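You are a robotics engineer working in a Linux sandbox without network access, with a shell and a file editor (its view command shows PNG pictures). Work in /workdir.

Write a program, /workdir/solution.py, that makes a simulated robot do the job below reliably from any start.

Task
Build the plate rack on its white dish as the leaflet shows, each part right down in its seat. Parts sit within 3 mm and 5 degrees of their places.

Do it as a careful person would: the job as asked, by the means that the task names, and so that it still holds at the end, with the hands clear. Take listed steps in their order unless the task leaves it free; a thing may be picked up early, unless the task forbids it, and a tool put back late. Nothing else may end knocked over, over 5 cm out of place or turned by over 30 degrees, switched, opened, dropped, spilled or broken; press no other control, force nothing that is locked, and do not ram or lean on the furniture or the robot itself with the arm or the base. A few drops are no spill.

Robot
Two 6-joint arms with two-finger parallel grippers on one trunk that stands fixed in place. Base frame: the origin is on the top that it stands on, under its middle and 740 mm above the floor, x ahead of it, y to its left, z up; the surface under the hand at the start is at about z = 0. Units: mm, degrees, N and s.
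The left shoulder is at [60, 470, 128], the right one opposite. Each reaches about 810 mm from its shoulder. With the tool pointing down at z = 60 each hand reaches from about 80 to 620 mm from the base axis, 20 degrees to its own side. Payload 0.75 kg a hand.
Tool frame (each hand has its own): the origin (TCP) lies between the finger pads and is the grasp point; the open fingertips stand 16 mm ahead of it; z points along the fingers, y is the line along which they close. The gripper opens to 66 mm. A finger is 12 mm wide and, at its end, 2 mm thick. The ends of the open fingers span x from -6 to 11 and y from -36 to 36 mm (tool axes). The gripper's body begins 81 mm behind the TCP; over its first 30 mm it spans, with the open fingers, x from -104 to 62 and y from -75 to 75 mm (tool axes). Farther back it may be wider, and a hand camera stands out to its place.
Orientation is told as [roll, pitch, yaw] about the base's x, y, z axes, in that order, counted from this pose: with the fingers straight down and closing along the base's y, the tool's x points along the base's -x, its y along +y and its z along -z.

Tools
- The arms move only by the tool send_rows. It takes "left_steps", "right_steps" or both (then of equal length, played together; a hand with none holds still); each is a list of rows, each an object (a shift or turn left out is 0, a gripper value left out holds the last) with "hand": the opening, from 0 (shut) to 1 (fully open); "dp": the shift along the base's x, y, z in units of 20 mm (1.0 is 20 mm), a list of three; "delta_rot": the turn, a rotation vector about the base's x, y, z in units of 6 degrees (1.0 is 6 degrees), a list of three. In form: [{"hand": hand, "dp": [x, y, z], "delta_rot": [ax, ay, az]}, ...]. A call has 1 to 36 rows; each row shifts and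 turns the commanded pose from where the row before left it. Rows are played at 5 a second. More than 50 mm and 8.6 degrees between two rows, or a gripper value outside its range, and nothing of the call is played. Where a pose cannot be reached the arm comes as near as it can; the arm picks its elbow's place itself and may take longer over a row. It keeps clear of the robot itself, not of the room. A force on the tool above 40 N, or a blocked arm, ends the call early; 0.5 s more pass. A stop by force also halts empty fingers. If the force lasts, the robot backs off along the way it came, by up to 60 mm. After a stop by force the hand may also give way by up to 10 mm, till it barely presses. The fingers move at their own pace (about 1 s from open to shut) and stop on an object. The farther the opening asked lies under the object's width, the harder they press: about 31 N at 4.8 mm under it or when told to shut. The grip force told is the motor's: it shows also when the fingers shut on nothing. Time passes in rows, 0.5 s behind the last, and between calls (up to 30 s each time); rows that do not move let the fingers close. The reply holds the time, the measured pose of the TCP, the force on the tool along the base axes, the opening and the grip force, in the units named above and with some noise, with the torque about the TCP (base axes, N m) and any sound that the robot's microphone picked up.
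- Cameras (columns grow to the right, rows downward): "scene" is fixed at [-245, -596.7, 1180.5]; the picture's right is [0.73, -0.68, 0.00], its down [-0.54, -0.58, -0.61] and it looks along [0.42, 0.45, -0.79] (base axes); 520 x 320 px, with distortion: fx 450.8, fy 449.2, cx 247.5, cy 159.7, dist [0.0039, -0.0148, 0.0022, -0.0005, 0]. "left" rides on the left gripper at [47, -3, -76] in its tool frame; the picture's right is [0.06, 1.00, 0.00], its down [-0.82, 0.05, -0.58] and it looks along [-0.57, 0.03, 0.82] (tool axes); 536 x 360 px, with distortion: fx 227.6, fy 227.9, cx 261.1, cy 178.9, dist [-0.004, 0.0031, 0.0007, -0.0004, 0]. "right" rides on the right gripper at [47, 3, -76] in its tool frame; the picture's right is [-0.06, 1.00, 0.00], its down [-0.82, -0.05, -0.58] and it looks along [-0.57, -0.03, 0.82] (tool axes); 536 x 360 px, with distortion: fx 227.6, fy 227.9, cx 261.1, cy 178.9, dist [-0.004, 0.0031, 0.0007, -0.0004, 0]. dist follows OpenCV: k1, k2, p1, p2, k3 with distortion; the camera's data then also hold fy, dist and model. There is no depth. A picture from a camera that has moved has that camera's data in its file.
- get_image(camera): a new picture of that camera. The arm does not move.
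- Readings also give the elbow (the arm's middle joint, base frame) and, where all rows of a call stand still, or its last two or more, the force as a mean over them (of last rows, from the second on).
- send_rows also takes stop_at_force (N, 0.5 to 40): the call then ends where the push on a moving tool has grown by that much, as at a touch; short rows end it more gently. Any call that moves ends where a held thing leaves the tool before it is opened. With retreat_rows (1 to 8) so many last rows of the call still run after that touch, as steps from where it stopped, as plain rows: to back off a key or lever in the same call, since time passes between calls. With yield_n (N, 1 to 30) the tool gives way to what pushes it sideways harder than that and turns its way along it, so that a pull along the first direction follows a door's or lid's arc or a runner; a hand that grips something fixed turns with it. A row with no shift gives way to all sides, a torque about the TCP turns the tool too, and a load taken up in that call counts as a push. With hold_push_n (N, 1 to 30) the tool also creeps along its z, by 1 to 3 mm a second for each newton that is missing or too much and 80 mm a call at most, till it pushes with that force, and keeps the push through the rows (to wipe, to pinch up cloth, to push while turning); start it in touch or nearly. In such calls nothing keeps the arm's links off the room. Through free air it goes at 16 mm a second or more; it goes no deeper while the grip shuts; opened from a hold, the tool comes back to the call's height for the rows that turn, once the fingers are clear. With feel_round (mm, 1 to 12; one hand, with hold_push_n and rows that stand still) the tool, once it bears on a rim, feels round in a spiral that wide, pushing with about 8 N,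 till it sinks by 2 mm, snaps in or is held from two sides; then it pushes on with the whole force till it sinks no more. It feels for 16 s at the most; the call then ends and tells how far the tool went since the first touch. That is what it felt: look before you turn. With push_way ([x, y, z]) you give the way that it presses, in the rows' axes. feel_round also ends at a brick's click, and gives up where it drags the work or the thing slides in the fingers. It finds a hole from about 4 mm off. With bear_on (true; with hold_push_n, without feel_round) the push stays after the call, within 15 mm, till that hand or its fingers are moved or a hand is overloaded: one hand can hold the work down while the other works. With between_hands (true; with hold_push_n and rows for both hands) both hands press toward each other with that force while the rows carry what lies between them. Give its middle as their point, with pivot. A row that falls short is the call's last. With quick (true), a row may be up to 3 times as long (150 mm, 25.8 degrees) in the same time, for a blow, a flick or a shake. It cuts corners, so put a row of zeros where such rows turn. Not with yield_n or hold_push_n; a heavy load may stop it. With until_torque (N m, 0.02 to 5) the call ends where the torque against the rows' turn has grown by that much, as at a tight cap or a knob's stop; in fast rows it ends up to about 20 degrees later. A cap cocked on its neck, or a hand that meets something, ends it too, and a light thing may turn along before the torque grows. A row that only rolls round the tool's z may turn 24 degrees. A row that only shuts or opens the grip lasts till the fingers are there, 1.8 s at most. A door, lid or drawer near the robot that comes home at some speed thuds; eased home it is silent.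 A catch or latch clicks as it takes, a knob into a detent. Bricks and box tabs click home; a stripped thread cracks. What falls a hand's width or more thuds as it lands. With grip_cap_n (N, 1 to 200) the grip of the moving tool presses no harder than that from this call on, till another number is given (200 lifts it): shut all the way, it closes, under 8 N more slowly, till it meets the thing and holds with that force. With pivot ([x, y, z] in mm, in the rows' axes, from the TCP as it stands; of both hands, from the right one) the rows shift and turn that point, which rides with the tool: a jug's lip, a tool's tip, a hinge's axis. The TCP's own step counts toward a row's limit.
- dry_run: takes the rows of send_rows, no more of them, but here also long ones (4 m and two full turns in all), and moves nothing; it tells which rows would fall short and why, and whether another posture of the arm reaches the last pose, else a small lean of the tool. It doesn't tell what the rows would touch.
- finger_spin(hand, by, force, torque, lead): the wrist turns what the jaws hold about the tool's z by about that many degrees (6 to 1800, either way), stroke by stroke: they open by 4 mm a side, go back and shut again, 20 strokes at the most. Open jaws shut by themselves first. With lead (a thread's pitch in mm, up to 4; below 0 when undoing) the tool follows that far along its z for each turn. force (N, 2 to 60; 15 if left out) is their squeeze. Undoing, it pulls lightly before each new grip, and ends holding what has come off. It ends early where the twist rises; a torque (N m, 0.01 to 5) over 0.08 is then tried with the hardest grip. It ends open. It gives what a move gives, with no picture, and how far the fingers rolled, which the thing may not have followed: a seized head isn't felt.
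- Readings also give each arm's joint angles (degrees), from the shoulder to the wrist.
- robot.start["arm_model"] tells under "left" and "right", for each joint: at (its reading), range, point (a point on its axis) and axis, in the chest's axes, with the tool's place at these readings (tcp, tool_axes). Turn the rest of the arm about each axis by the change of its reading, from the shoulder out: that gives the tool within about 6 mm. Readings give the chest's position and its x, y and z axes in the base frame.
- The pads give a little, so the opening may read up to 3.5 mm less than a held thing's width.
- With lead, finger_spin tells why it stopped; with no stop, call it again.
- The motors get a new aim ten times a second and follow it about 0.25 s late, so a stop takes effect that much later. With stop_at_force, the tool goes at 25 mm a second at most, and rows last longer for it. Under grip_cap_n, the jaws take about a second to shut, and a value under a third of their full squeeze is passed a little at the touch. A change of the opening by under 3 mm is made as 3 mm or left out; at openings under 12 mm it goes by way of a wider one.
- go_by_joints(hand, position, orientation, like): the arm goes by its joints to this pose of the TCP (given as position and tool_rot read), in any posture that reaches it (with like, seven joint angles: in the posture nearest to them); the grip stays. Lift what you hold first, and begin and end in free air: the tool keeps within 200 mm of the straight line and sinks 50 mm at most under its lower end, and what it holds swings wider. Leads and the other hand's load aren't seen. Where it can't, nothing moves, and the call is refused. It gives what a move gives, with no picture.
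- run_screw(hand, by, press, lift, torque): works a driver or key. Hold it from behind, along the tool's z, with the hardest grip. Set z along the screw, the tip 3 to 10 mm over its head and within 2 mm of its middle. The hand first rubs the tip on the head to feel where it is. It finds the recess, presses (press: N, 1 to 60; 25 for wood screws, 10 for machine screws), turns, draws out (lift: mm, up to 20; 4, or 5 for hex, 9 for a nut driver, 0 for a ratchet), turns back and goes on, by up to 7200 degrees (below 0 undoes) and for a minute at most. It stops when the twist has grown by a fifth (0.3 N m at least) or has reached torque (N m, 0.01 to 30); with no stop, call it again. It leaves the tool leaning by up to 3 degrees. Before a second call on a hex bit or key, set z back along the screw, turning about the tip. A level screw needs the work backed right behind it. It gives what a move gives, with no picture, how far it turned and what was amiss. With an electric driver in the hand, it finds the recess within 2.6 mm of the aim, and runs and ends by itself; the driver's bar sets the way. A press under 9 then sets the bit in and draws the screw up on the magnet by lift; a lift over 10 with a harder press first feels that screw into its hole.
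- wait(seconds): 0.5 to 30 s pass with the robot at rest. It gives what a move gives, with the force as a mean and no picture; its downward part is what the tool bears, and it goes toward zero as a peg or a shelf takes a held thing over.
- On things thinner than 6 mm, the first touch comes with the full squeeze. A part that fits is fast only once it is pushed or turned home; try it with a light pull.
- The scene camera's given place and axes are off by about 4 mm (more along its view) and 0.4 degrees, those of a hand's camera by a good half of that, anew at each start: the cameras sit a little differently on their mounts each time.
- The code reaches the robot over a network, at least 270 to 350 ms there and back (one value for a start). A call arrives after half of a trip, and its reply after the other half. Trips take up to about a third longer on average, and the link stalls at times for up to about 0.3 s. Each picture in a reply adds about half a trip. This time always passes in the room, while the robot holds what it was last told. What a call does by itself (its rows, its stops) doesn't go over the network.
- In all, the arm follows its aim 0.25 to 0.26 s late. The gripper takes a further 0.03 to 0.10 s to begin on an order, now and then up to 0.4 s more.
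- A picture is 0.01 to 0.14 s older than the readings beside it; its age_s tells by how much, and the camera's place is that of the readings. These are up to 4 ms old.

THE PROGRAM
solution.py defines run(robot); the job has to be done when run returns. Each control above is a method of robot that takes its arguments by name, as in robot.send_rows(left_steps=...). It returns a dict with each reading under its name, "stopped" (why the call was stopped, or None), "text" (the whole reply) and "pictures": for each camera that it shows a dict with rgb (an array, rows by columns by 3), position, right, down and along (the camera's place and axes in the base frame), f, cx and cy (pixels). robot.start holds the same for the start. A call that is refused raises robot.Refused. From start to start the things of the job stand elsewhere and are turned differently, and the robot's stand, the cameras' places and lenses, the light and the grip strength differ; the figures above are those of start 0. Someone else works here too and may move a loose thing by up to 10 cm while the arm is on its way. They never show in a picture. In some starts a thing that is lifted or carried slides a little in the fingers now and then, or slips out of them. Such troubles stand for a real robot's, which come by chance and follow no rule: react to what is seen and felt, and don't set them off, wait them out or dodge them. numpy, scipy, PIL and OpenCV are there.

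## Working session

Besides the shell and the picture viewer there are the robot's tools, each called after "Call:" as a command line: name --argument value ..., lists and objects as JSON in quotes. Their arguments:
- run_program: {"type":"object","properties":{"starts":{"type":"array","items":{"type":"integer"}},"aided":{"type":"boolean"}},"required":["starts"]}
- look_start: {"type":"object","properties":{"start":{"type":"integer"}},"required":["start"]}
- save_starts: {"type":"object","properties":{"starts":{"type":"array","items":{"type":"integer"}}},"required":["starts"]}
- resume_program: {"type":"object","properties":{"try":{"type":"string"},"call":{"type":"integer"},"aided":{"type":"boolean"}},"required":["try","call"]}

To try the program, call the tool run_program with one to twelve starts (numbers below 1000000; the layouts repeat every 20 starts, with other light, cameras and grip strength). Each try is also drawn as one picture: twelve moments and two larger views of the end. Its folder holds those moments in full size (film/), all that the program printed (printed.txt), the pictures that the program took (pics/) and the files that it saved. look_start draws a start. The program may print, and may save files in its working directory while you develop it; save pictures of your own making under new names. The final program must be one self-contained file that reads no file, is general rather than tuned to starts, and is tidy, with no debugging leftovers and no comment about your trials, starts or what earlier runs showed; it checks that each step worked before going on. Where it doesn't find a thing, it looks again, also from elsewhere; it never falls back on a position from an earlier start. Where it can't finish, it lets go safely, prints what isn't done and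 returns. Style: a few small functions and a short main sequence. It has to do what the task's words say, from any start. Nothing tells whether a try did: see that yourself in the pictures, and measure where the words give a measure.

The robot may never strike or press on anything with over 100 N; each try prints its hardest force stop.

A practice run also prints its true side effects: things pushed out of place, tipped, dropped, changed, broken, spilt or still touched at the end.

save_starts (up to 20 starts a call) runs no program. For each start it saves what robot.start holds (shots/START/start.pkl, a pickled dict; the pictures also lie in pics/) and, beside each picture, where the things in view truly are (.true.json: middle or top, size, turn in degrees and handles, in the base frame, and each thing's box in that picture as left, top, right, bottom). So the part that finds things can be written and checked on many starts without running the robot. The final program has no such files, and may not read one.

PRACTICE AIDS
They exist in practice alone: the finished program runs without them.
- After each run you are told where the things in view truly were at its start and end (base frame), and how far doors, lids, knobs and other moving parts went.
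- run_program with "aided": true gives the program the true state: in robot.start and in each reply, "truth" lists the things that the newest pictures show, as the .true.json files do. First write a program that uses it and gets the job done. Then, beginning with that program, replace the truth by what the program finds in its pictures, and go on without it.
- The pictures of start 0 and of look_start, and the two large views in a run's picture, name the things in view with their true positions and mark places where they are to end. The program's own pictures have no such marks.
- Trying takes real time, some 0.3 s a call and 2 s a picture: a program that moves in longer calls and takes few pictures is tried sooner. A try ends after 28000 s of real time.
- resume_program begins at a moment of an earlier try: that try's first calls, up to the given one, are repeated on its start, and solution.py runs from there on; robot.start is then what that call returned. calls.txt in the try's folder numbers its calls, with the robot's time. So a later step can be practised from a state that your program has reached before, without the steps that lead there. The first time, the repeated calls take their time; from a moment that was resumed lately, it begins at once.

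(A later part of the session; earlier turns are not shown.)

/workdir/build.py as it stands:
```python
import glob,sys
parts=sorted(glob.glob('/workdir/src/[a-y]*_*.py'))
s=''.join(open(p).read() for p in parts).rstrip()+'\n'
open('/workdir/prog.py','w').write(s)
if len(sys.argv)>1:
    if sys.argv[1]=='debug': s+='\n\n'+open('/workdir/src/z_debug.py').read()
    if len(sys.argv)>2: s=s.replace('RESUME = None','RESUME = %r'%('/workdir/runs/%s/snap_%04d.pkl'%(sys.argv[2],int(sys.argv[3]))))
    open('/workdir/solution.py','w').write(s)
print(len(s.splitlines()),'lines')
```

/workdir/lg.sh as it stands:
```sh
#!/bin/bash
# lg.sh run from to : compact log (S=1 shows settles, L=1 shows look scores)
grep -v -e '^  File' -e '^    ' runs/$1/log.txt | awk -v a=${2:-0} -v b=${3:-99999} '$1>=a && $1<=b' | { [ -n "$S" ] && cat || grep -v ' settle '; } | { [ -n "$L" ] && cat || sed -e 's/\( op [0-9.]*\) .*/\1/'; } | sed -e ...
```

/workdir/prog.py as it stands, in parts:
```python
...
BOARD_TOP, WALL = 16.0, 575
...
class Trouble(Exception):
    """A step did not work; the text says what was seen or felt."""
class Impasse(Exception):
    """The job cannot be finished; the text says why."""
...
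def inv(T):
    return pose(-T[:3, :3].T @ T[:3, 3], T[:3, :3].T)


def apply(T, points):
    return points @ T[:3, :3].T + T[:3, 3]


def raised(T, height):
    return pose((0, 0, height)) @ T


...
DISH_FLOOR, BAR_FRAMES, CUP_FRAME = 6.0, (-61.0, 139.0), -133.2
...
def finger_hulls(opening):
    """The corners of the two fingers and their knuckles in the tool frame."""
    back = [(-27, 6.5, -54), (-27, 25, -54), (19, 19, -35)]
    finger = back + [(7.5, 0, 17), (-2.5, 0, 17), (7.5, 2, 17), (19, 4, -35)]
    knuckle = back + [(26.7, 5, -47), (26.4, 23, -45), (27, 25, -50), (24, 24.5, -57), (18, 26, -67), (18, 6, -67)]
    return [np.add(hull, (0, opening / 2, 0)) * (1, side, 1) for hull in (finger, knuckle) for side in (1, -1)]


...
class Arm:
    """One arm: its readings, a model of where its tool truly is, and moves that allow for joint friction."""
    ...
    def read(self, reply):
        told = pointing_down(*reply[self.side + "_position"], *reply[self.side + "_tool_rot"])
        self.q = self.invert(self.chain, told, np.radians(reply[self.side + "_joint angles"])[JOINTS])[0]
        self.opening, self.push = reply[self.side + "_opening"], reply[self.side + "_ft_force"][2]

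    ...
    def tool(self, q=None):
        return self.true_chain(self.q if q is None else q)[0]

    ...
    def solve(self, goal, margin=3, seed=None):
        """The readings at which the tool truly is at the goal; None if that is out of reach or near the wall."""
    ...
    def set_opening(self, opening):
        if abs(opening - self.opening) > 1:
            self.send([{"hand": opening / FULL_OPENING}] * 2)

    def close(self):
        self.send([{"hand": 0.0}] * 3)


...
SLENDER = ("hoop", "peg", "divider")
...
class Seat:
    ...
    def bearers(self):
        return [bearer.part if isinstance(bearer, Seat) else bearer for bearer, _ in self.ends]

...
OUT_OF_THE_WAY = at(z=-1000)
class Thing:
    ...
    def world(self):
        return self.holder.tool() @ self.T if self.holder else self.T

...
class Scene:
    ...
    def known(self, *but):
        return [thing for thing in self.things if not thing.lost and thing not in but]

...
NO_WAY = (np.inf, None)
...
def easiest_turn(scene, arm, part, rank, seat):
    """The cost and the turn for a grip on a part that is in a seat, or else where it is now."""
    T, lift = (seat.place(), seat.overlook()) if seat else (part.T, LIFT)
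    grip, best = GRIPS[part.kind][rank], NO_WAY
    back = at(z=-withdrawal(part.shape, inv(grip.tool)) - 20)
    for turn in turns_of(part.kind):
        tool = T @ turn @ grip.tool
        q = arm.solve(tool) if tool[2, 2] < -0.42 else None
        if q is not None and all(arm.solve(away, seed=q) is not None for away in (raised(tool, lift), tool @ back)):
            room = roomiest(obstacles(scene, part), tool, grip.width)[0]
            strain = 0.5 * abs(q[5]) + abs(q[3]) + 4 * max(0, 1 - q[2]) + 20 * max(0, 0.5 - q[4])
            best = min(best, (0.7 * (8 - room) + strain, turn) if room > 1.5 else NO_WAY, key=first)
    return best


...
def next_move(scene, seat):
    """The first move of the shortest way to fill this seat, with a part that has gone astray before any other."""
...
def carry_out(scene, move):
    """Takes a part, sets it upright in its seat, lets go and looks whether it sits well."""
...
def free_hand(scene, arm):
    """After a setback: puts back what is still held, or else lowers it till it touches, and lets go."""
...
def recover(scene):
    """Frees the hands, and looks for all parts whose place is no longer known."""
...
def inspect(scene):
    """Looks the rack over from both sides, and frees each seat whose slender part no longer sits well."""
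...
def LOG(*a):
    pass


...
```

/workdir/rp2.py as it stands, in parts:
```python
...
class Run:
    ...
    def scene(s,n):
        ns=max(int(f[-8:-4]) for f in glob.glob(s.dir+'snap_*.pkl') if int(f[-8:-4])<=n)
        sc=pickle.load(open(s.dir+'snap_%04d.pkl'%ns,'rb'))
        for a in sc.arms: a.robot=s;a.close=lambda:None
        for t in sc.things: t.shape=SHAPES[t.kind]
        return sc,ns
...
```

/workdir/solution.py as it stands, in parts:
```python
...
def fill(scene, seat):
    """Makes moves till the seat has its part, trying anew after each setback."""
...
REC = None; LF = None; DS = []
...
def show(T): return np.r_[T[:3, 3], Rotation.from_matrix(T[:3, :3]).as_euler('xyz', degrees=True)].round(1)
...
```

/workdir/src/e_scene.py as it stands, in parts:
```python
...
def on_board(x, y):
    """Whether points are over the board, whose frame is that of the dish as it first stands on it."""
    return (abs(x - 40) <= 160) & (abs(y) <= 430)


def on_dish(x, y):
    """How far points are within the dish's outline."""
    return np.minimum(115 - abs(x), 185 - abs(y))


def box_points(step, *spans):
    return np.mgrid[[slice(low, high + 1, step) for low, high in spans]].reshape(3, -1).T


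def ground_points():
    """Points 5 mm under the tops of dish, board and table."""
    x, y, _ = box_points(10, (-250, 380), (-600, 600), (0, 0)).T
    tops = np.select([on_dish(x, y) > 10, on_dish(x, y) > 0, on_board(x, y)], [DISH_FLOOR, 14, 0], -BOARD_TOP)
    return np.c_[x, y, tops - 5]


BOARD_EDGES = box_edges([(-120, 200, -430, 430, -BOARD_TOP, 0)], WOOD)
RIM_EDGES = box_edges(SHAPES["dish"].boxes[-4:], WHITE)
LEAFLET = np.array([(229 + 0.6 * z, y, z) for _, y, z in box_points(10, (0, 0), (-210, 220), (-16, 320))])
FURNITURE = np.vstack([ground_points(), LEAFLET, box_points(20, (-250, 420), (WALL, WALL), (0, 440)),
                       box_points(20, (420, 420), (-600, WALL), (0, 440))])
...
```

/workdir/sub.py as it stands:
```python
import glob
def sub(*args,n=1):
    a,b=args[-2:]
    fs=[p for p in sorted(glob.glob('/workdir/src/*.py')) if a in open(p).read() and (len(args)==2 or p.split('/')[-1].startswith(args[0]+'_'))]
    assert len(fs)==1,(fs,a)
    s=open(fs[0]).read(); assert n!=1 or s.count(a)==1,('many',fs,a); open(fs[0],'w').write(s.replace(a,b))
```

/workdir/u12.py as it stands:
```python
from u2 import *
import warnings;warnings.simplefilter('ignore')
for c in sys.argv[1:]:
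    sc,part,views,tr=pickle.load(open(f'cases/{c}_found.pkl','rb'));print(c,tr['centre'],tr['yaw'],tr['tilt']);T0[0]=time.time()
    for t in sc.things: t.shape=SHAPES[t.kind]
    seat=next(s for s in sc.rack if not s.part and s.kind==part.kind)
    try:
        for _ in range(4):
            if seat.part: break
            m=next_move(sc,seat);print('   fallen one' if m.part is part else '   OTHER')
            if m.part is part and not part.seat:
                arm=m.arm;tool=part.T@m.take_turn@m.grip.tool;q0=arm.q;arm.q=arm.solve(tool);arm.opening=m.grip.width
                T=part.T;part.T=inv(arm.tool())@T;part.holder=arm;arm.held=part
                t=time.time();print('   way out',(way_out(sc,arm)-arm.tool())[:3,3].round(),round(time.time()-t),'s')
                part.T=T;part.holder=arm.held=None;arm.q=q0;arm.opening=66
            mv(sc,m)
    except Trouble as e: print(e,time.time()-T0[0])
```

```bash
cd /workdir && cat > e17.py <<'EOF'
from sub import sub
s=open('src/e_scene.py').read()
a=s.index('def ground_points');b=s.index('BOARD_EDGES =')
s=s[:a]+'''def ground_under(points):
    """The height of dish, board or table at these points."""
    x, y, _ = points.T
    return np.select([on_dish(x, y) > 10, on_dish(x, y) > 0, on_board(x, y)], [DISH_FLOOR, 14, 0], -BOARD_TOP)


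GROUND = box_points(10, (-250, 380), (-600, 600), (0, 0))
GROUND[:, 2] = ground_under(GROUND) - 8
'''+s[b:]
open('src/e_scene.py','w').write(s)
sub('np.vstack([ground_points(), LEAFLET','np.vstack([GROUND, LEAFLET')
sub('''        tool = T @ turn @ grip.tool
        q = arm.solve(tool) if tool[2, 2] < -0.42 else None
        if q is not None and all(arm.solve(away, seed=q) is not None for away in (raised(tool, lift), tool @ back)):
''','''        tool = T @ turn @ grip.tool
        fingers = apply(inv(scene.board) @ tool, np.vstack(finger_hulls(grip.width + 8)))
        q = arm.solve(tool) if tool[2, 2] < -0.42 and min(fingers[:, 2] - ground_under(fingers)) > -3.5 else None
        if q is not None and all(arm.solve(away, seed=q) is not None for away in (raised(tool, lift), tool @ back)):
''')
sub('''if room > 1.5 else NO_WAY, key=first)''','''if room > 1.5 and q[4] > 0 else NO_WAY, key=first)''')
EOF
python e17.py && python build.py && export OMP_NUM_THREADS=1 && (python u12.py 023_start72_391 023_start46_362 023_start79_469 > v/o1.txt 2>&1 ;  python u8.py 0 1 2 3 4 5 6 >> v/o1.txt 2>&1 &  python u8.py 7 8 9 10 11 12 13 15 16 17 18 19 > v/o2.txt 2>&1; wait); cut -c1-230 v/o1.txt v/o2.txt; cat sv.py | head -30
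```

```text
1780 lines
023_start72_391 [256.0, 467.0, 12.0] 121.0 93
   fallen one
   way out [0. 0. 0.] 6 s
   hoop rest left grip 156 from [ 293.  447.   31.    8.   -2. -127.] to [427. 316.  30.   0.   0. 177.] [   0.  -12.  146.   13.   40. -135.] [  23.   17.  107.    3.   55. -161.] room [ 8. 22.] [ 5. 18.] 30.1
   fallen one
   hoop 9 left grip 132 from [466. 406.  28.  -0.  40.  -3.] to [355. 127. 136.   0. -50. -90.] [  7.  46.  66.   6. 107.   3.] [ 33.   6. 115.  66.  45. -99.] room [ 5. 18.] [ 8. 22.] 1.9
023_start46_362 [450.0, -466.0, 15.0] 138.0 100
   fallen one
   way out [16. -3. 16.] 6 s
   peg 11 right grip 5 from [ 454. -508.   13.    0.   48.  -90.] to [224. 138. 140.   0. -50.  45.] [-26.  33.  99.  44.  79.  44.] [ 83.  32.  75. -46.  41.  67.] room [ 5. 22.] [ 8. 26.] 10.6
   fallen one
   peg 10 left grip 0 from [230. 144. 124.   0. -10. -45.] to [390. 144. 124.   0. -10. -45.] [ 65.  -1. 112.  -2.  58.  25.] [45. 16. 90.  2. 64.  4.] room [ 8. 26.] [ 8. 26.] 1.3
023_start79_469 [417.0, -277.0, 42.0] -95.0 66
   fallen one
   way out [-14.  -8.   8.] 6 s
   peg rest right grip 9 from [ 428. -275.   58.   -0.  -24.   14.] to [ 310. -248.   31.    0.   -0.  -25.] [ 32.   8. 119. -17.  35.  28.] [ 43.   8. 120.  -3.  55.  65.] room [ 8. 26.] [ 6. 26.] 15.4
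   fallen one
   peg 11 right grip 5 from [ 267. -228.   29.   -0.   40.  155.] to [226. 135. 140.  -0. -50.  46.] [ 74.  12. 128. -51.  62. -50.] [ 83.  33.  73. -48.  44.  62.] room [ 5. 22.] [ 8. 26.] 5.7
0 b0l1/8 b1l0/7 r2l0/5 r3l3/8 h4l0/8 h5l0/8 h6l0/8 h7l0/8 h8l0/8 h9l0/8 p13r0/8 p10l0/8 p13r0/8 p11l0/8 p12r0/8 p13r0/8 c14r0/8 d15r0/8
1 b0l1/8 b1l3/8 r2l0/5 r3l3/8 h4l0/8 h5l0/8 h6l0/8 h7l0/8 h8l0/8 h9l0/8 p13r0/8 p10l0/8 p13r0/8 p11l0/8 p12r0/8 p13r0/8 c14r0/8 d15r0/8
2 b0l1/8 b1l0/8 r2l0/5 r3l3/8 h4l0/8 h5l0/8 h6l0/8 h7l0/8 h8l0/8 h9l0/8 p13r0/8 p10l0/8 p13r0/8 p11l0/8 p12r0/8 p13r0/8 c14r0/8 d15r0/8
3 b0l1/8 b1l0/8 r2l0/5 r3l3/8 h4l0/8 h5l0/8 h6l0/8 h7l0/8 h8l0/8 h9l0/8 p13r0/8 p10l0/8 p13r0/8 p11l0/8 p12r0/8 p13r0/8 c14r0/8 d15r0/8
4 b0l1/8 b1l3/7 r2l0/5 r3l3/8 h4l0/8 h5l0/8 h6l0/8 h7l0/8 h8l0/8 h9l0/8 p13r0/8 p10l0/8 p13r0/8 p11l0/8 p12r0/8 p13r0/8 c14r0/8 d15r0/8
5 b0l1/8 b1l0/8 r2l0/5 r3l3/8 h4l0/8 h5l0/8 h6l0/8 h7l0/8 h8l0/8 h9l0/8 p13r0/8 p10l0/8 p13r0/8 p11l0/8 p12r0/8 p13r0/8 c14r0/8 d15r0/8
6 b0l1/8 b1l0/8 r2l0/5 r3l3/8 h4l0/8 h5l0/8 h6l0/8 h7l0/8 h8l0/8 h9l0/8 p13r0/8 p10l0/8 p13r0/8 p11l0/8 p12r0/8 p13r0/8 c14r0/8 d15r0/8
7 b0l9/3 b1l0/8 r2l0/5 r3l3/8 h4l0/8 h5l0/8 h6l0/8 h7l0/8 h8l0/8 h9l0/8 p13r0/8 p10l0/8 p13r0/8 p11l0/8 p12r0/8 p13r0/8 c14r0/8 d15r0/8
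8 b0l1/8 b1l0/8 r2l0/5 r3l3/8 h4l0/8 h5l0/8 h6l0/8 h7l0/8 h8l0/8 h9l0/8 p13r0/8 p10l0/8 p13r0/8 p11l0/8 p12r0/8 p13r0/8 c14r0/8 d15r0/8
9 b0l1/8 b1l0/8 r2l0/5 r3l3/8 h4l0/8 h5l0/8 h6l0/8 h7l0/8 h8l0/8 h9l0/8 p13r0/8 p10l0/8 p13r0/8 p11l0/8 p12r0/8 p13r0/8 c14r0/8 d15r0/8
10 b0l1/8 b1l3/8 r2l0/5 r3l3/8 h4l0/8 h5l0/8 h6l0/8 h7l0/8 h8l0/8 h9l0/8 p13r0/8 p10l0/8 p13r0/8 p11l0/8 p12r0/8 p13r0/8 c14r0/8 d15r0/8
11 b0l1/8 b1l0/8 r2l0/5 r3l3/8 h4l0/8 h5l0/8 h6l0/8 h7l0/8 h8l0/8 h9l0/8 p13r0/8 p10l0/8 p13r0/8 p11l0/8 p12r0/8 p13r0/8 c14r0/8 d15r0/8
12 b0l1/8 b1l0/8 r2r0/7 r3r0/8 h4l0/8 h5l0/8 h6l0/8 h7l0/8 h8l0/8 h9l0/8 p13r0/8 p10l0/8 p13r0/8 p11l0/8 p12r0/8 p13r0/8 c14r0/8 d15r0/8
13 b0l1/8 b1l3/5 r2l0/5 r3l3/8 h4l0/8 h5l0/8 h6l0/8 h7l0/8 h8l0/8 h9l0/8 p13r0/8 p10l0/8 p13r0/8 p11l0/8 p12r0/8 p13r0/8 c14r0/8 d15r0/8
15 b0l1/8 b1l0/8 r2l0/5 r3l3/8 h4l0/8 h5l0/8 h6l0/8 h7l0/8 h8l0/8 h9l0/8 p13r0/8 p10l0/8 p13r0/8 p11l0/8 p12r0/8 p13r0/8 c14r0/8 d15r0/8
16 b0l1/8 b1l0/8 r2l0/5 r3l3/8 h4l0/8 h5l0/8 h6l0/8 h7l0/8 h8l0/8 h9l0/8 p13r0/8 p10l0/8 p13r0/8 p11l0/8 p12r0/8 p13r0/8 c14r0/8 d15r0/8
17 b0l1/8 b1l3/7 r2l0/5 r3l3/8 h4l0/8 h5l0/8 h6l0/8 h7l0/8 h8l0/8 h9l0/8 p13r0/8 p10l0/8 p13r0/8 p11l0/8 p12r0/8 p13r0/8 c14r0/8 d15r0/8
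18 b0l1/8 b1l0/8 r2l0/5 r3l3/8 h4l0/8 h5l0/8 h6l0/8 h7l0/8 h8l0/8 h9l0/8 p13r0/8 p10l0/8 p13r0/8 p11l0/8 p12r0/8 p13r0/8 c14r0/8 d15r0/8
19 b0l1/8 b1l0/8 r2r1/3 r3l0/8 h4l0/8 h5l0/8 h6l0/8 h7l0/8 h8l0/8 h9l0/8 p13r0/8 p10l0/8 p13r0/8 p11l0/8 p12r0/8 p13r0/8 c14r0/8 d15r0/8
"""replay of the survey of a recorded run"""
from rp2 import *
import json
def setup(run,things=None):
    r=Run(run); s=run.split('start')[1]
    r.start=pickle.load(open(f'shots/{s}/start.pkl','rb'))
    sc=Scene(r,things or THINGS); views=[]
    for n in sorted(r.pics)[:12]:
        r.sync(sc,n); views.append(sc.arms[r.rec[n-1][1]['camera']=='right'].picture())
    return r,sc,views
if __name__=='__main__':
  for run in sys.argv[1:]:
    order=["dish","hoop stand","peg stand","cup"]+["rail","bar"]*2+["divider stand","divider"]+["hoop"]*6+["peg"]*4
    r,sc,views=setup(run,order if os.environ.get('O') else None)
    def vf(scene,spots):
        if len(spots)==12: return views
        raise Impasse('more')
    prog.views_from=vf; G=[]
    prog.LOG=lambda *a: G.append(a) if 'guess' in a[0] else None
    t0=time.time()
    try: survey(sc)
    except Impasse as e: print('FAIL',end=' ')
    out=''
    for t in sc.things:
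        if t.kind in SLENDER or t.kind=='dish': continue
        same=[u for u in sc.things if u.kind==t.kind]
        if t is not same[0]: continue
        g=[(a[3],min(np.linalg.norm((a[4]-u.T)[:2,3]) for u in same)<25) for a in G if a[1]==t.kind]
        out+=' | %s %s/%s'%(t.kind,max([m for m,ok in g if ok],default=None),max([m for m,ok in g if not ok],default=None))
    print(run[4:],round(time.time()-t0),out,flush=True)
```

```bash
cd /workdir && cat > inj.py <<'EOF'


# staged drops (practice only)
ARMED = []; NEXT = []; RNG = None; BUDGET = [0]
_follow = Arm.follow
def _fol(arm, path):
    if not ARMED: return _follow(arm, path)
    part = ARMED.pop(); _follow(arm, path[:max(2, int(part * len(path)))])
    LOG('!! STAGED DROP', arm.held.kind, show(arm.held.world())); print('staged drop', arm.held.kind, REC.n)
    arm.set_opening(min(66, arm.opening + 12)); arm.close()
    raise Trouble('the held thing left the tool')
Arm.follow = _fol
CHANCES = dict(hoop=.3, peg=.25, rail=.15, bar=.08, cup=.2, divider=.4)
def staged(name):
    f = globals()[name]
    def g(scene, arm, *a):
        k = arm.held.kind
        if name == 'lift':
            NEXT.clear()
            if QUIET[0] == 0 and RNG.random() < CHANCES[k]:
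                NEXT.append('lift' if RNG.random() < .35 else 'insert'); QUIET[0] = 1
        if NEXT == [name]: NEXT.clear(); ARMED.append(RNG.uniform(.75, 1) if name == 'lift' else RNG.uniform(.15, .9))
        return f(scene, arm, *a)
    globals()[name] = g
staged('lift'); staged('insert'); QUIET = [0]
_vf = views_from; _find = find
def views_from(scene, spots):
    BUDGET[0] += 1
    if BUDGET[0] > 3: raise Impasse('not found (practice limit)')
    return _vf(scene, spots)
def find(*a):
    BUDGET[0] = 0
    try: return _find(*a)
    finally: BUDGET[0] = -1000
BUDGET[0] = -1000
def build(scene):
    global RNG
    RNG = np.random.default_rng(int(abs(sum(REC.start['left_position'])) * 10))
    for k, seat in enumerate(scene.rack):
        if None in seat.bearers(): continue
        QUIET[0] = int(any(not t.seat and t.kind == seat.kind and t.kind in SLENDER for t in scene.known()))
        try:
            for _ in range(8):
                if seat.part or seat.setbacks > 4: break
                try:
                    recover(scene); carry_out(scene, next_move(scene, seat))
                except Trouble as trouble:
                    print(f"Setback: {str(trouble)[:70]}."); seat.setbacks += 1
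            if not seat.part: raise Impasse('not set')
        except Impasse as e:
            LOG('IMPASSE', e); print('IMPASSE', REC.n, seat.kind, e)
            for a in scene.arms:
                if a.move: free_hand(scene, a)
            for t in scene.things:
                if t.lost: t.lost, t.T = False, OUT_OF_THE_WAY
    inspect(scene)
EOF
python build.py debug && cat inj.py >> solution.py && python -c "import ast;ast.parse(open('solution.py').read())" && export OMP_NUM_THREADS=1 && python sv.py 024_start94 024_start87 2>&1 | tail; python -m pyflakes prog.py 2>&1 | head
```

```text
1887 lines
Traceback (most recent call last):
  File "/workdir/sv.py", line 14, in <module>
    r,sc,views=setup(run,order if os.environ.get('O') else None)
               ~~~~~^^^^^^^^^^^^^^^^^^^^^^^^^^^^^^^^^^^^^^^^^^^^
  File "/workdir/sv.py", line 6, in setup
    r.start=pickle.load(open(f'shots/{s}/start.pkl','rb'))
                        ~~~~^^^^^^^^^^^^^^^^^^^^^^^^^^^^^
FileNotFoundError: [Errno 2] No such file or directory: 'shots/94/start.pkl'
python3.13: No module named pyflakes
```

```bash
cd /workdir && export OMP_NUM_THREADS=1 && ls runs/024_start80/snap* && python sv.py 022_start41 2>&1 | tail -3; python build.py debug 024_start80 328 && cat >> solution.py <<'EOF'

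def experiment(scene):
    fill(scene, scene.rack[9]); inspect(scene)
EOF
```

```text
runs/024_start80/snap_0026.pkl
runs/024_start80/snap_0056.pkl
runs/024_start80/snap_0095.pkl
runs/024_start80/snap_0125.pkl
runs/024_start80/snap_0156.pkl
runs/024_start80/snap_0190.pkl
runs/024_start80/snap_0225.pkl
runs/024_start80/snap_0261.pkl
runs/024_start80/snap_0296.pkl
runs/024_start80/snap_0328.pkl
runs/024_start80/snap_0368.pkl
    r.start=pickle.load(open(f'shots/{s}/start.pkl','rb'))
                        ~~~~^^^^^^^^^^^^^^^^^^^^^^^^^^^^^
FileNotFoundError: [Errno 2] No such file or directory: 'shots/41/start.pkl'
1887 lines
```

Call:
resume_program --try "024_start80" --call 328 --aided true

```text
start 80: the program ran to its end; ended at 912 s after 74 calls; force stops 0; side effects: none; picture: runs/025_start80/film.png
truly, at the start (base frame, mm): cross bar middle [380.0, 432.0, 36.0], turned 88.0 degrees; cross bar middle [478.0, 361.0, 36.0], turned -106.0 degrees; long rail middle [446.0, -1.0, 34.0], turned -90.0 degrees; long rail middle [492.0, -1.0, 34.0], turned -90.0 degrees; plate hoop middle [291.0, 404.0, 69.0], turned -90.0 degrees; plate hoop middle [291.0, 368.0, 69.0], turned -90.0 degrees; plate hoop middle [291.0, 332.0, 69.0], turned -90.0 degrees; plate hoop middle [291.0, 296.0, 69.0], turned -90.0 degrees; plate hoop middle [291.0, 260.0, 69.0], turned -90.0 degrees; plate hoop middle [291.0, 224.0, 69.0], turned -90.0 degrees; glass peg middle [451.0, -239.0, 75.0], turned -90.0 degrees; glass peg middle [451.0, -287.0, 75.0], turned -90.0 degrees; glass peg middle [451.0, -335.0, 75.0], turned -90.0 degrees; glass peg middle [451.0, -383.0, 75.0], turned -90.0 degrees; cutlery cup middle [200.0, -340.0, 59.0], turned 40.0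 degrees; cup divider middle [299.0, -366.0, 66.0], turned -90.0 degrees
truly, at the end (base frame, mm): cross bar middle [305.0, 140.0, 42.0], turned 0.0 degrees; cross bar middle [305.0, -60.0, 42.0], turned -180.0 degrees; long rail middle [260.0, 39.0, 56.0], turned -90.0 degrees; long rail middle [350.0, 40.0, 56.0], turned -90.0 degrees; plate hoop middle [304.0, 114.0, 103.0], turned 91.0 degrees; plate hoop middle [304.0, 52.0, 103.0], turned -89.0 degrees; plate hoop middle [305.0, -5.0, 103.0], turned -89.0 degrees; plate hoop middle [304.0, -35.0, 103.0], turned -89.0 degrees; plate hoop middle [304.0, 25.0, 103.0], turned -89.0 degrees; plate hoop middle [305.0, 87.0, 103.0], turned -89.0 degrees; glass peg middle [451.0, -239.0, 75.0], turned -90.0 degrees; glass peg middle [451.0, -287.0, 75.0], turned -90.0 degrees; glass peg middle [451.0, -335.0, 75.0], turned -90.0 degrees; glass peg middle [451.0, -383.0, 75.0], turned -90.0 degrees; cutlery cup middle [200.0, -340.0, 59.0], turned 40.0 degrees; cup divider middle [300.0, -366.0, 66.0], turned -90.0 degrees
Setback: the left arm was stopped: stopped in row 8 (left hand): the held thing left the tool; the commanded pose is now the measured one.
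Setback: the hoop is 3.2 mm and 3.1 degrees off its seat.
Setback: the hoop is 3.1 mm and 3.4 degrees off its seat.
Not in its seat: hoop, hoop, peg, peg, peg, peg, cup, divider.
calls 402 clock 911.8 cpu 53
```

```bash
cd /workdir && W=190 ./lg.sh 025_start80 335 | grep -v -e ' sink ' -e ' entered ' | head -90
```

```text
336 714 look l [290.1 408.3 123.4 -155.1 0.3 0.7] op 22.3  hoop [291.6 412.7 19.5 0.1 0 -179.4] dish: [-15 406.8 3.4 0.1 0.1 -179.9] true [291 404 69] yaw -90.0 tilt 0 err [-0.5 2.9 -0.5]
338 718 > grasp
339 720 grasp off [1 0 0.8] [-0.2 0.1 -0 ] op 4.6
339 720 > lift
341 724 look l [288.4 407.9 174.1 -155 0.3 0.7] op 4.6  hoop held [3.4 41.7 97.1 -154 -0.7 179.9] dish: [-15.3 405.2 52.4 1 0.3 -180 ] true [290 405 114] yaw -90.0 tilt 1 err [-0.1 1 3.5]
341 724 > insert
341 724 travel room 24 height 214 2
343 733 !! stopped in row 8 (left hand): the held thing left the tool []
343 735 TROUBLE in insert the left arm was stopped: stopped in row 8 (left hand): the held thing left the tool
343 735 SETBACK the left arm was stopped: stopped in row 8 (left hand): the held thing left the tool
343 735 > free_hand
344 737 > let_go
347 743 > find
349 743 travel room 30 height 200 2
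351 752 look l [330.7 171.5 203.8 -179.2 0.6 50 ] op 65.5
351 752 travel room 30 height 200 2
353 758 look l [282.7 181 200.5 179.9 0.4 114.4] op 65.5
353 758 travel room 30 height 200 2
355 764 look l [251.2 129.8 200.8 179.7 -0.2 -179.8] op 65.5
355 764 travel room 30 height 200 2
357 769 look l [279.8 56.9 200.8 -180 0.1 -115.2] op 65.5
357 769 travel room 30 height 201 2
359 775 look l [310.4 100.8 218.5 -179.9 -20.3 -179.8] op 65.5
359 775 guess hoop 0.09 -45 [493.5 165.6 1.1 89.1 -9.2 -1.2]
359 775 guess hoop 0.08 -79 [446.2 18.5 5.6 89.8 -7.7 100.7]
359 775 guess hoop 0.07 -77 [448.8 -14.1 15.1 95.8 -6 113.7]
359 775 guess hoop 0 35 [301.3 108.4 46 9.5 2.7 -0.3]
359 775 guess hoop 0 45 [318.9 107.1 59.8 2.5 -3.2 1.6]
359 775 guess hoop 0 42 [313.4 114.3 47.6 7.2 -0.3 0.3]
359 775 guess hoop 0.8 78 [342.5 155.2 74.6 37.1 50.8 -43.4]
359 775 guess hoop 0.75 24 [396 120.8 67.4 -48.6 34.1 90.3]
359 775 guess hoop 0.73 16 [360 86.6 129.3 -130.6 35.1 -23.2]
359 775 guess hoop 0.72 25 [393.9 123.7 68 50.1 -35.9 -92 ]
359 775 guess hoop 0.68 5 [359.3 97.7 122.4 -131.4 34.1 -24.6]
359 775 guess hoop 0.67 -10 [356.2 75.4 140.7 -132.7 32.1 -27.3]
359 775 > next_move
359 775 === move hoop 9 left grip 124
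359 775 > approach
359 775 travel room 30 height 204 2
361 811 look l [328 102.6 203.3 -176.2 -8 90.3] op 65.5  hoop [343.3 153.3 72.7 34.9 49.5 -45.1] dish: [35.4 147 56.5 34.9 49.5 -45.4] true [342 105 101] yaw 17.0 tilt 57 err [0.3 0.4 -2.3]
364 816 look l [325.6 104.7 183.9 -176.5 -7.8 89.7] op 22.3  hoop [343.5 153.1 72.6 34.6 49.5 -45.2] dish: [35.5 146.9 56.5 34.7 49.5 -45.6] true [342 105 101] yaw 17.0 tilt 57 err [0.6 0.4 
366 820 look l [325.1 108.3 158.2 -176.2 -7.4 89.9] op 22.3  hoop [343.6 152.8 72.9 34.3 49.5 -45.3] dish: [35.5 146.7 56.7 34.4 49.5 -45.7] true [342 105 101] yaw 17.0 tilt 57 err [0.7 0.2 
369 826 > grasp
370 828 grasp off [-1.1 0 -0.2] [-0.3 -0.1 0 ] op 4.6
370 828 > lift
373 842 look l [366.5 92.5 227.9 -176.3 -7.2 90.4] op 4.6  hoop held [32.6 23.7 90.1 148.3 41.3 -43 ] dish: [75.7 129.9 125.1 -35.1 -49.1 135.6] true [383 89 170] yaw 18.0 tilt 57 err [0.1 -
373 842 > insert
373 842 travel room 22 height 179 2
375 850 look l [252 124.6 177.5 179.6 50.5 150.2] op 4.6  hoop held [33.1 23.5 90 148.2 41.6 -43.2] dish: [-2.1 115.6 78.6 -0.2 0.1 -179 ] true [302 116 145] yaw 91.0 tilt 1 err [1.3 -0.6 -1
377 853 look l [253.7 123.9 169.9 179.5 50.6 149.7] op 4.6  hoop held [33.1 23.5 90 148.2 41.6 -43.3] dish: [-0.1 114.4 71.1 -0.1 0.2 -179.4] true [304 115 137] yaw 91.0 tilt 1 err [1.3 -0.7
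379 857 look l [255.2 123.9 165.4 179.6 50.2 150 ] op 4.6  hoop held [33.1 23.5 90 148.3 41.5 -43.3] dish: [1.6 114.2 66.3 -0.2 -0.1 -179.2] true [306 115 133] yaw 91.0 tilt 0 err [1.2 -0.9 
387 874 lower [0.2 -0 -0.5] 0.5
388 874 look l [252.8 124.3 137.2 -179.9 50.5 150.2] op 4.6  hoop held [33.2 23.1 90 148.5 41.8 -43 ] dish: [-0.4 113.4 38.1 0.2 -0.2 -179.7] true [304 114 105] yaw 90.0 tilt 1 err [1.3 -0.4
388 874 after lower [1.2 0.7]
389 877 cage 0.3 9.2
390 879 > let_go
394 885 look l [221.4 141.3 164.8 -179.6 50.6 150.6] op 65.5  hoop [305.5 120.6 53.6 -0 0.1 0.4] dish: [-0.8 114.1 37.5 -0 0.1 0.1] true [304 114 103] yaw 91.0 tilt 0 err [0.8 0.1 -0.3]
394 885 check hoop 0.7 0.0 1 lean 0.1
394 885 > inspect
394 885 travel room 21 height 190 2
396 891 look l [298.8 98.6 221.7 179.8 -20.2 -179.3] op 65.5
396 891 travel room 30 height 222 2
397 897 travel room 30 height 220 2
399 902 look r [299 -98.4 220 179.8 -19.7 179.9] op 65.7
399 902 travel room 30 height 220 2
401 906 look r [271.7 -11.8 220.5 -179.7 -15.4 179.9] op 65.7
401 906 check hoop 0.7 0.0 3 lean 0.3
401 906 check hoop 0.5 0.2 3 lean 0.3
401 906 check hoop 0.3 0.0 3 lean 0.2
401 906 check hoop 3.2 -0.0 3 lean 3.1
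401 906 check hoop 3.1 0.3 3 lean 3.4
401 906 check hoop 0.3 -0.0 2 lean 0.2
401 906 travel room 30 height 221 2
```

```bash
cd /workdir && python build.py debug && cat inj.py >> solution.py && cp -r src old/src_k
```

```text
1887 lines
```

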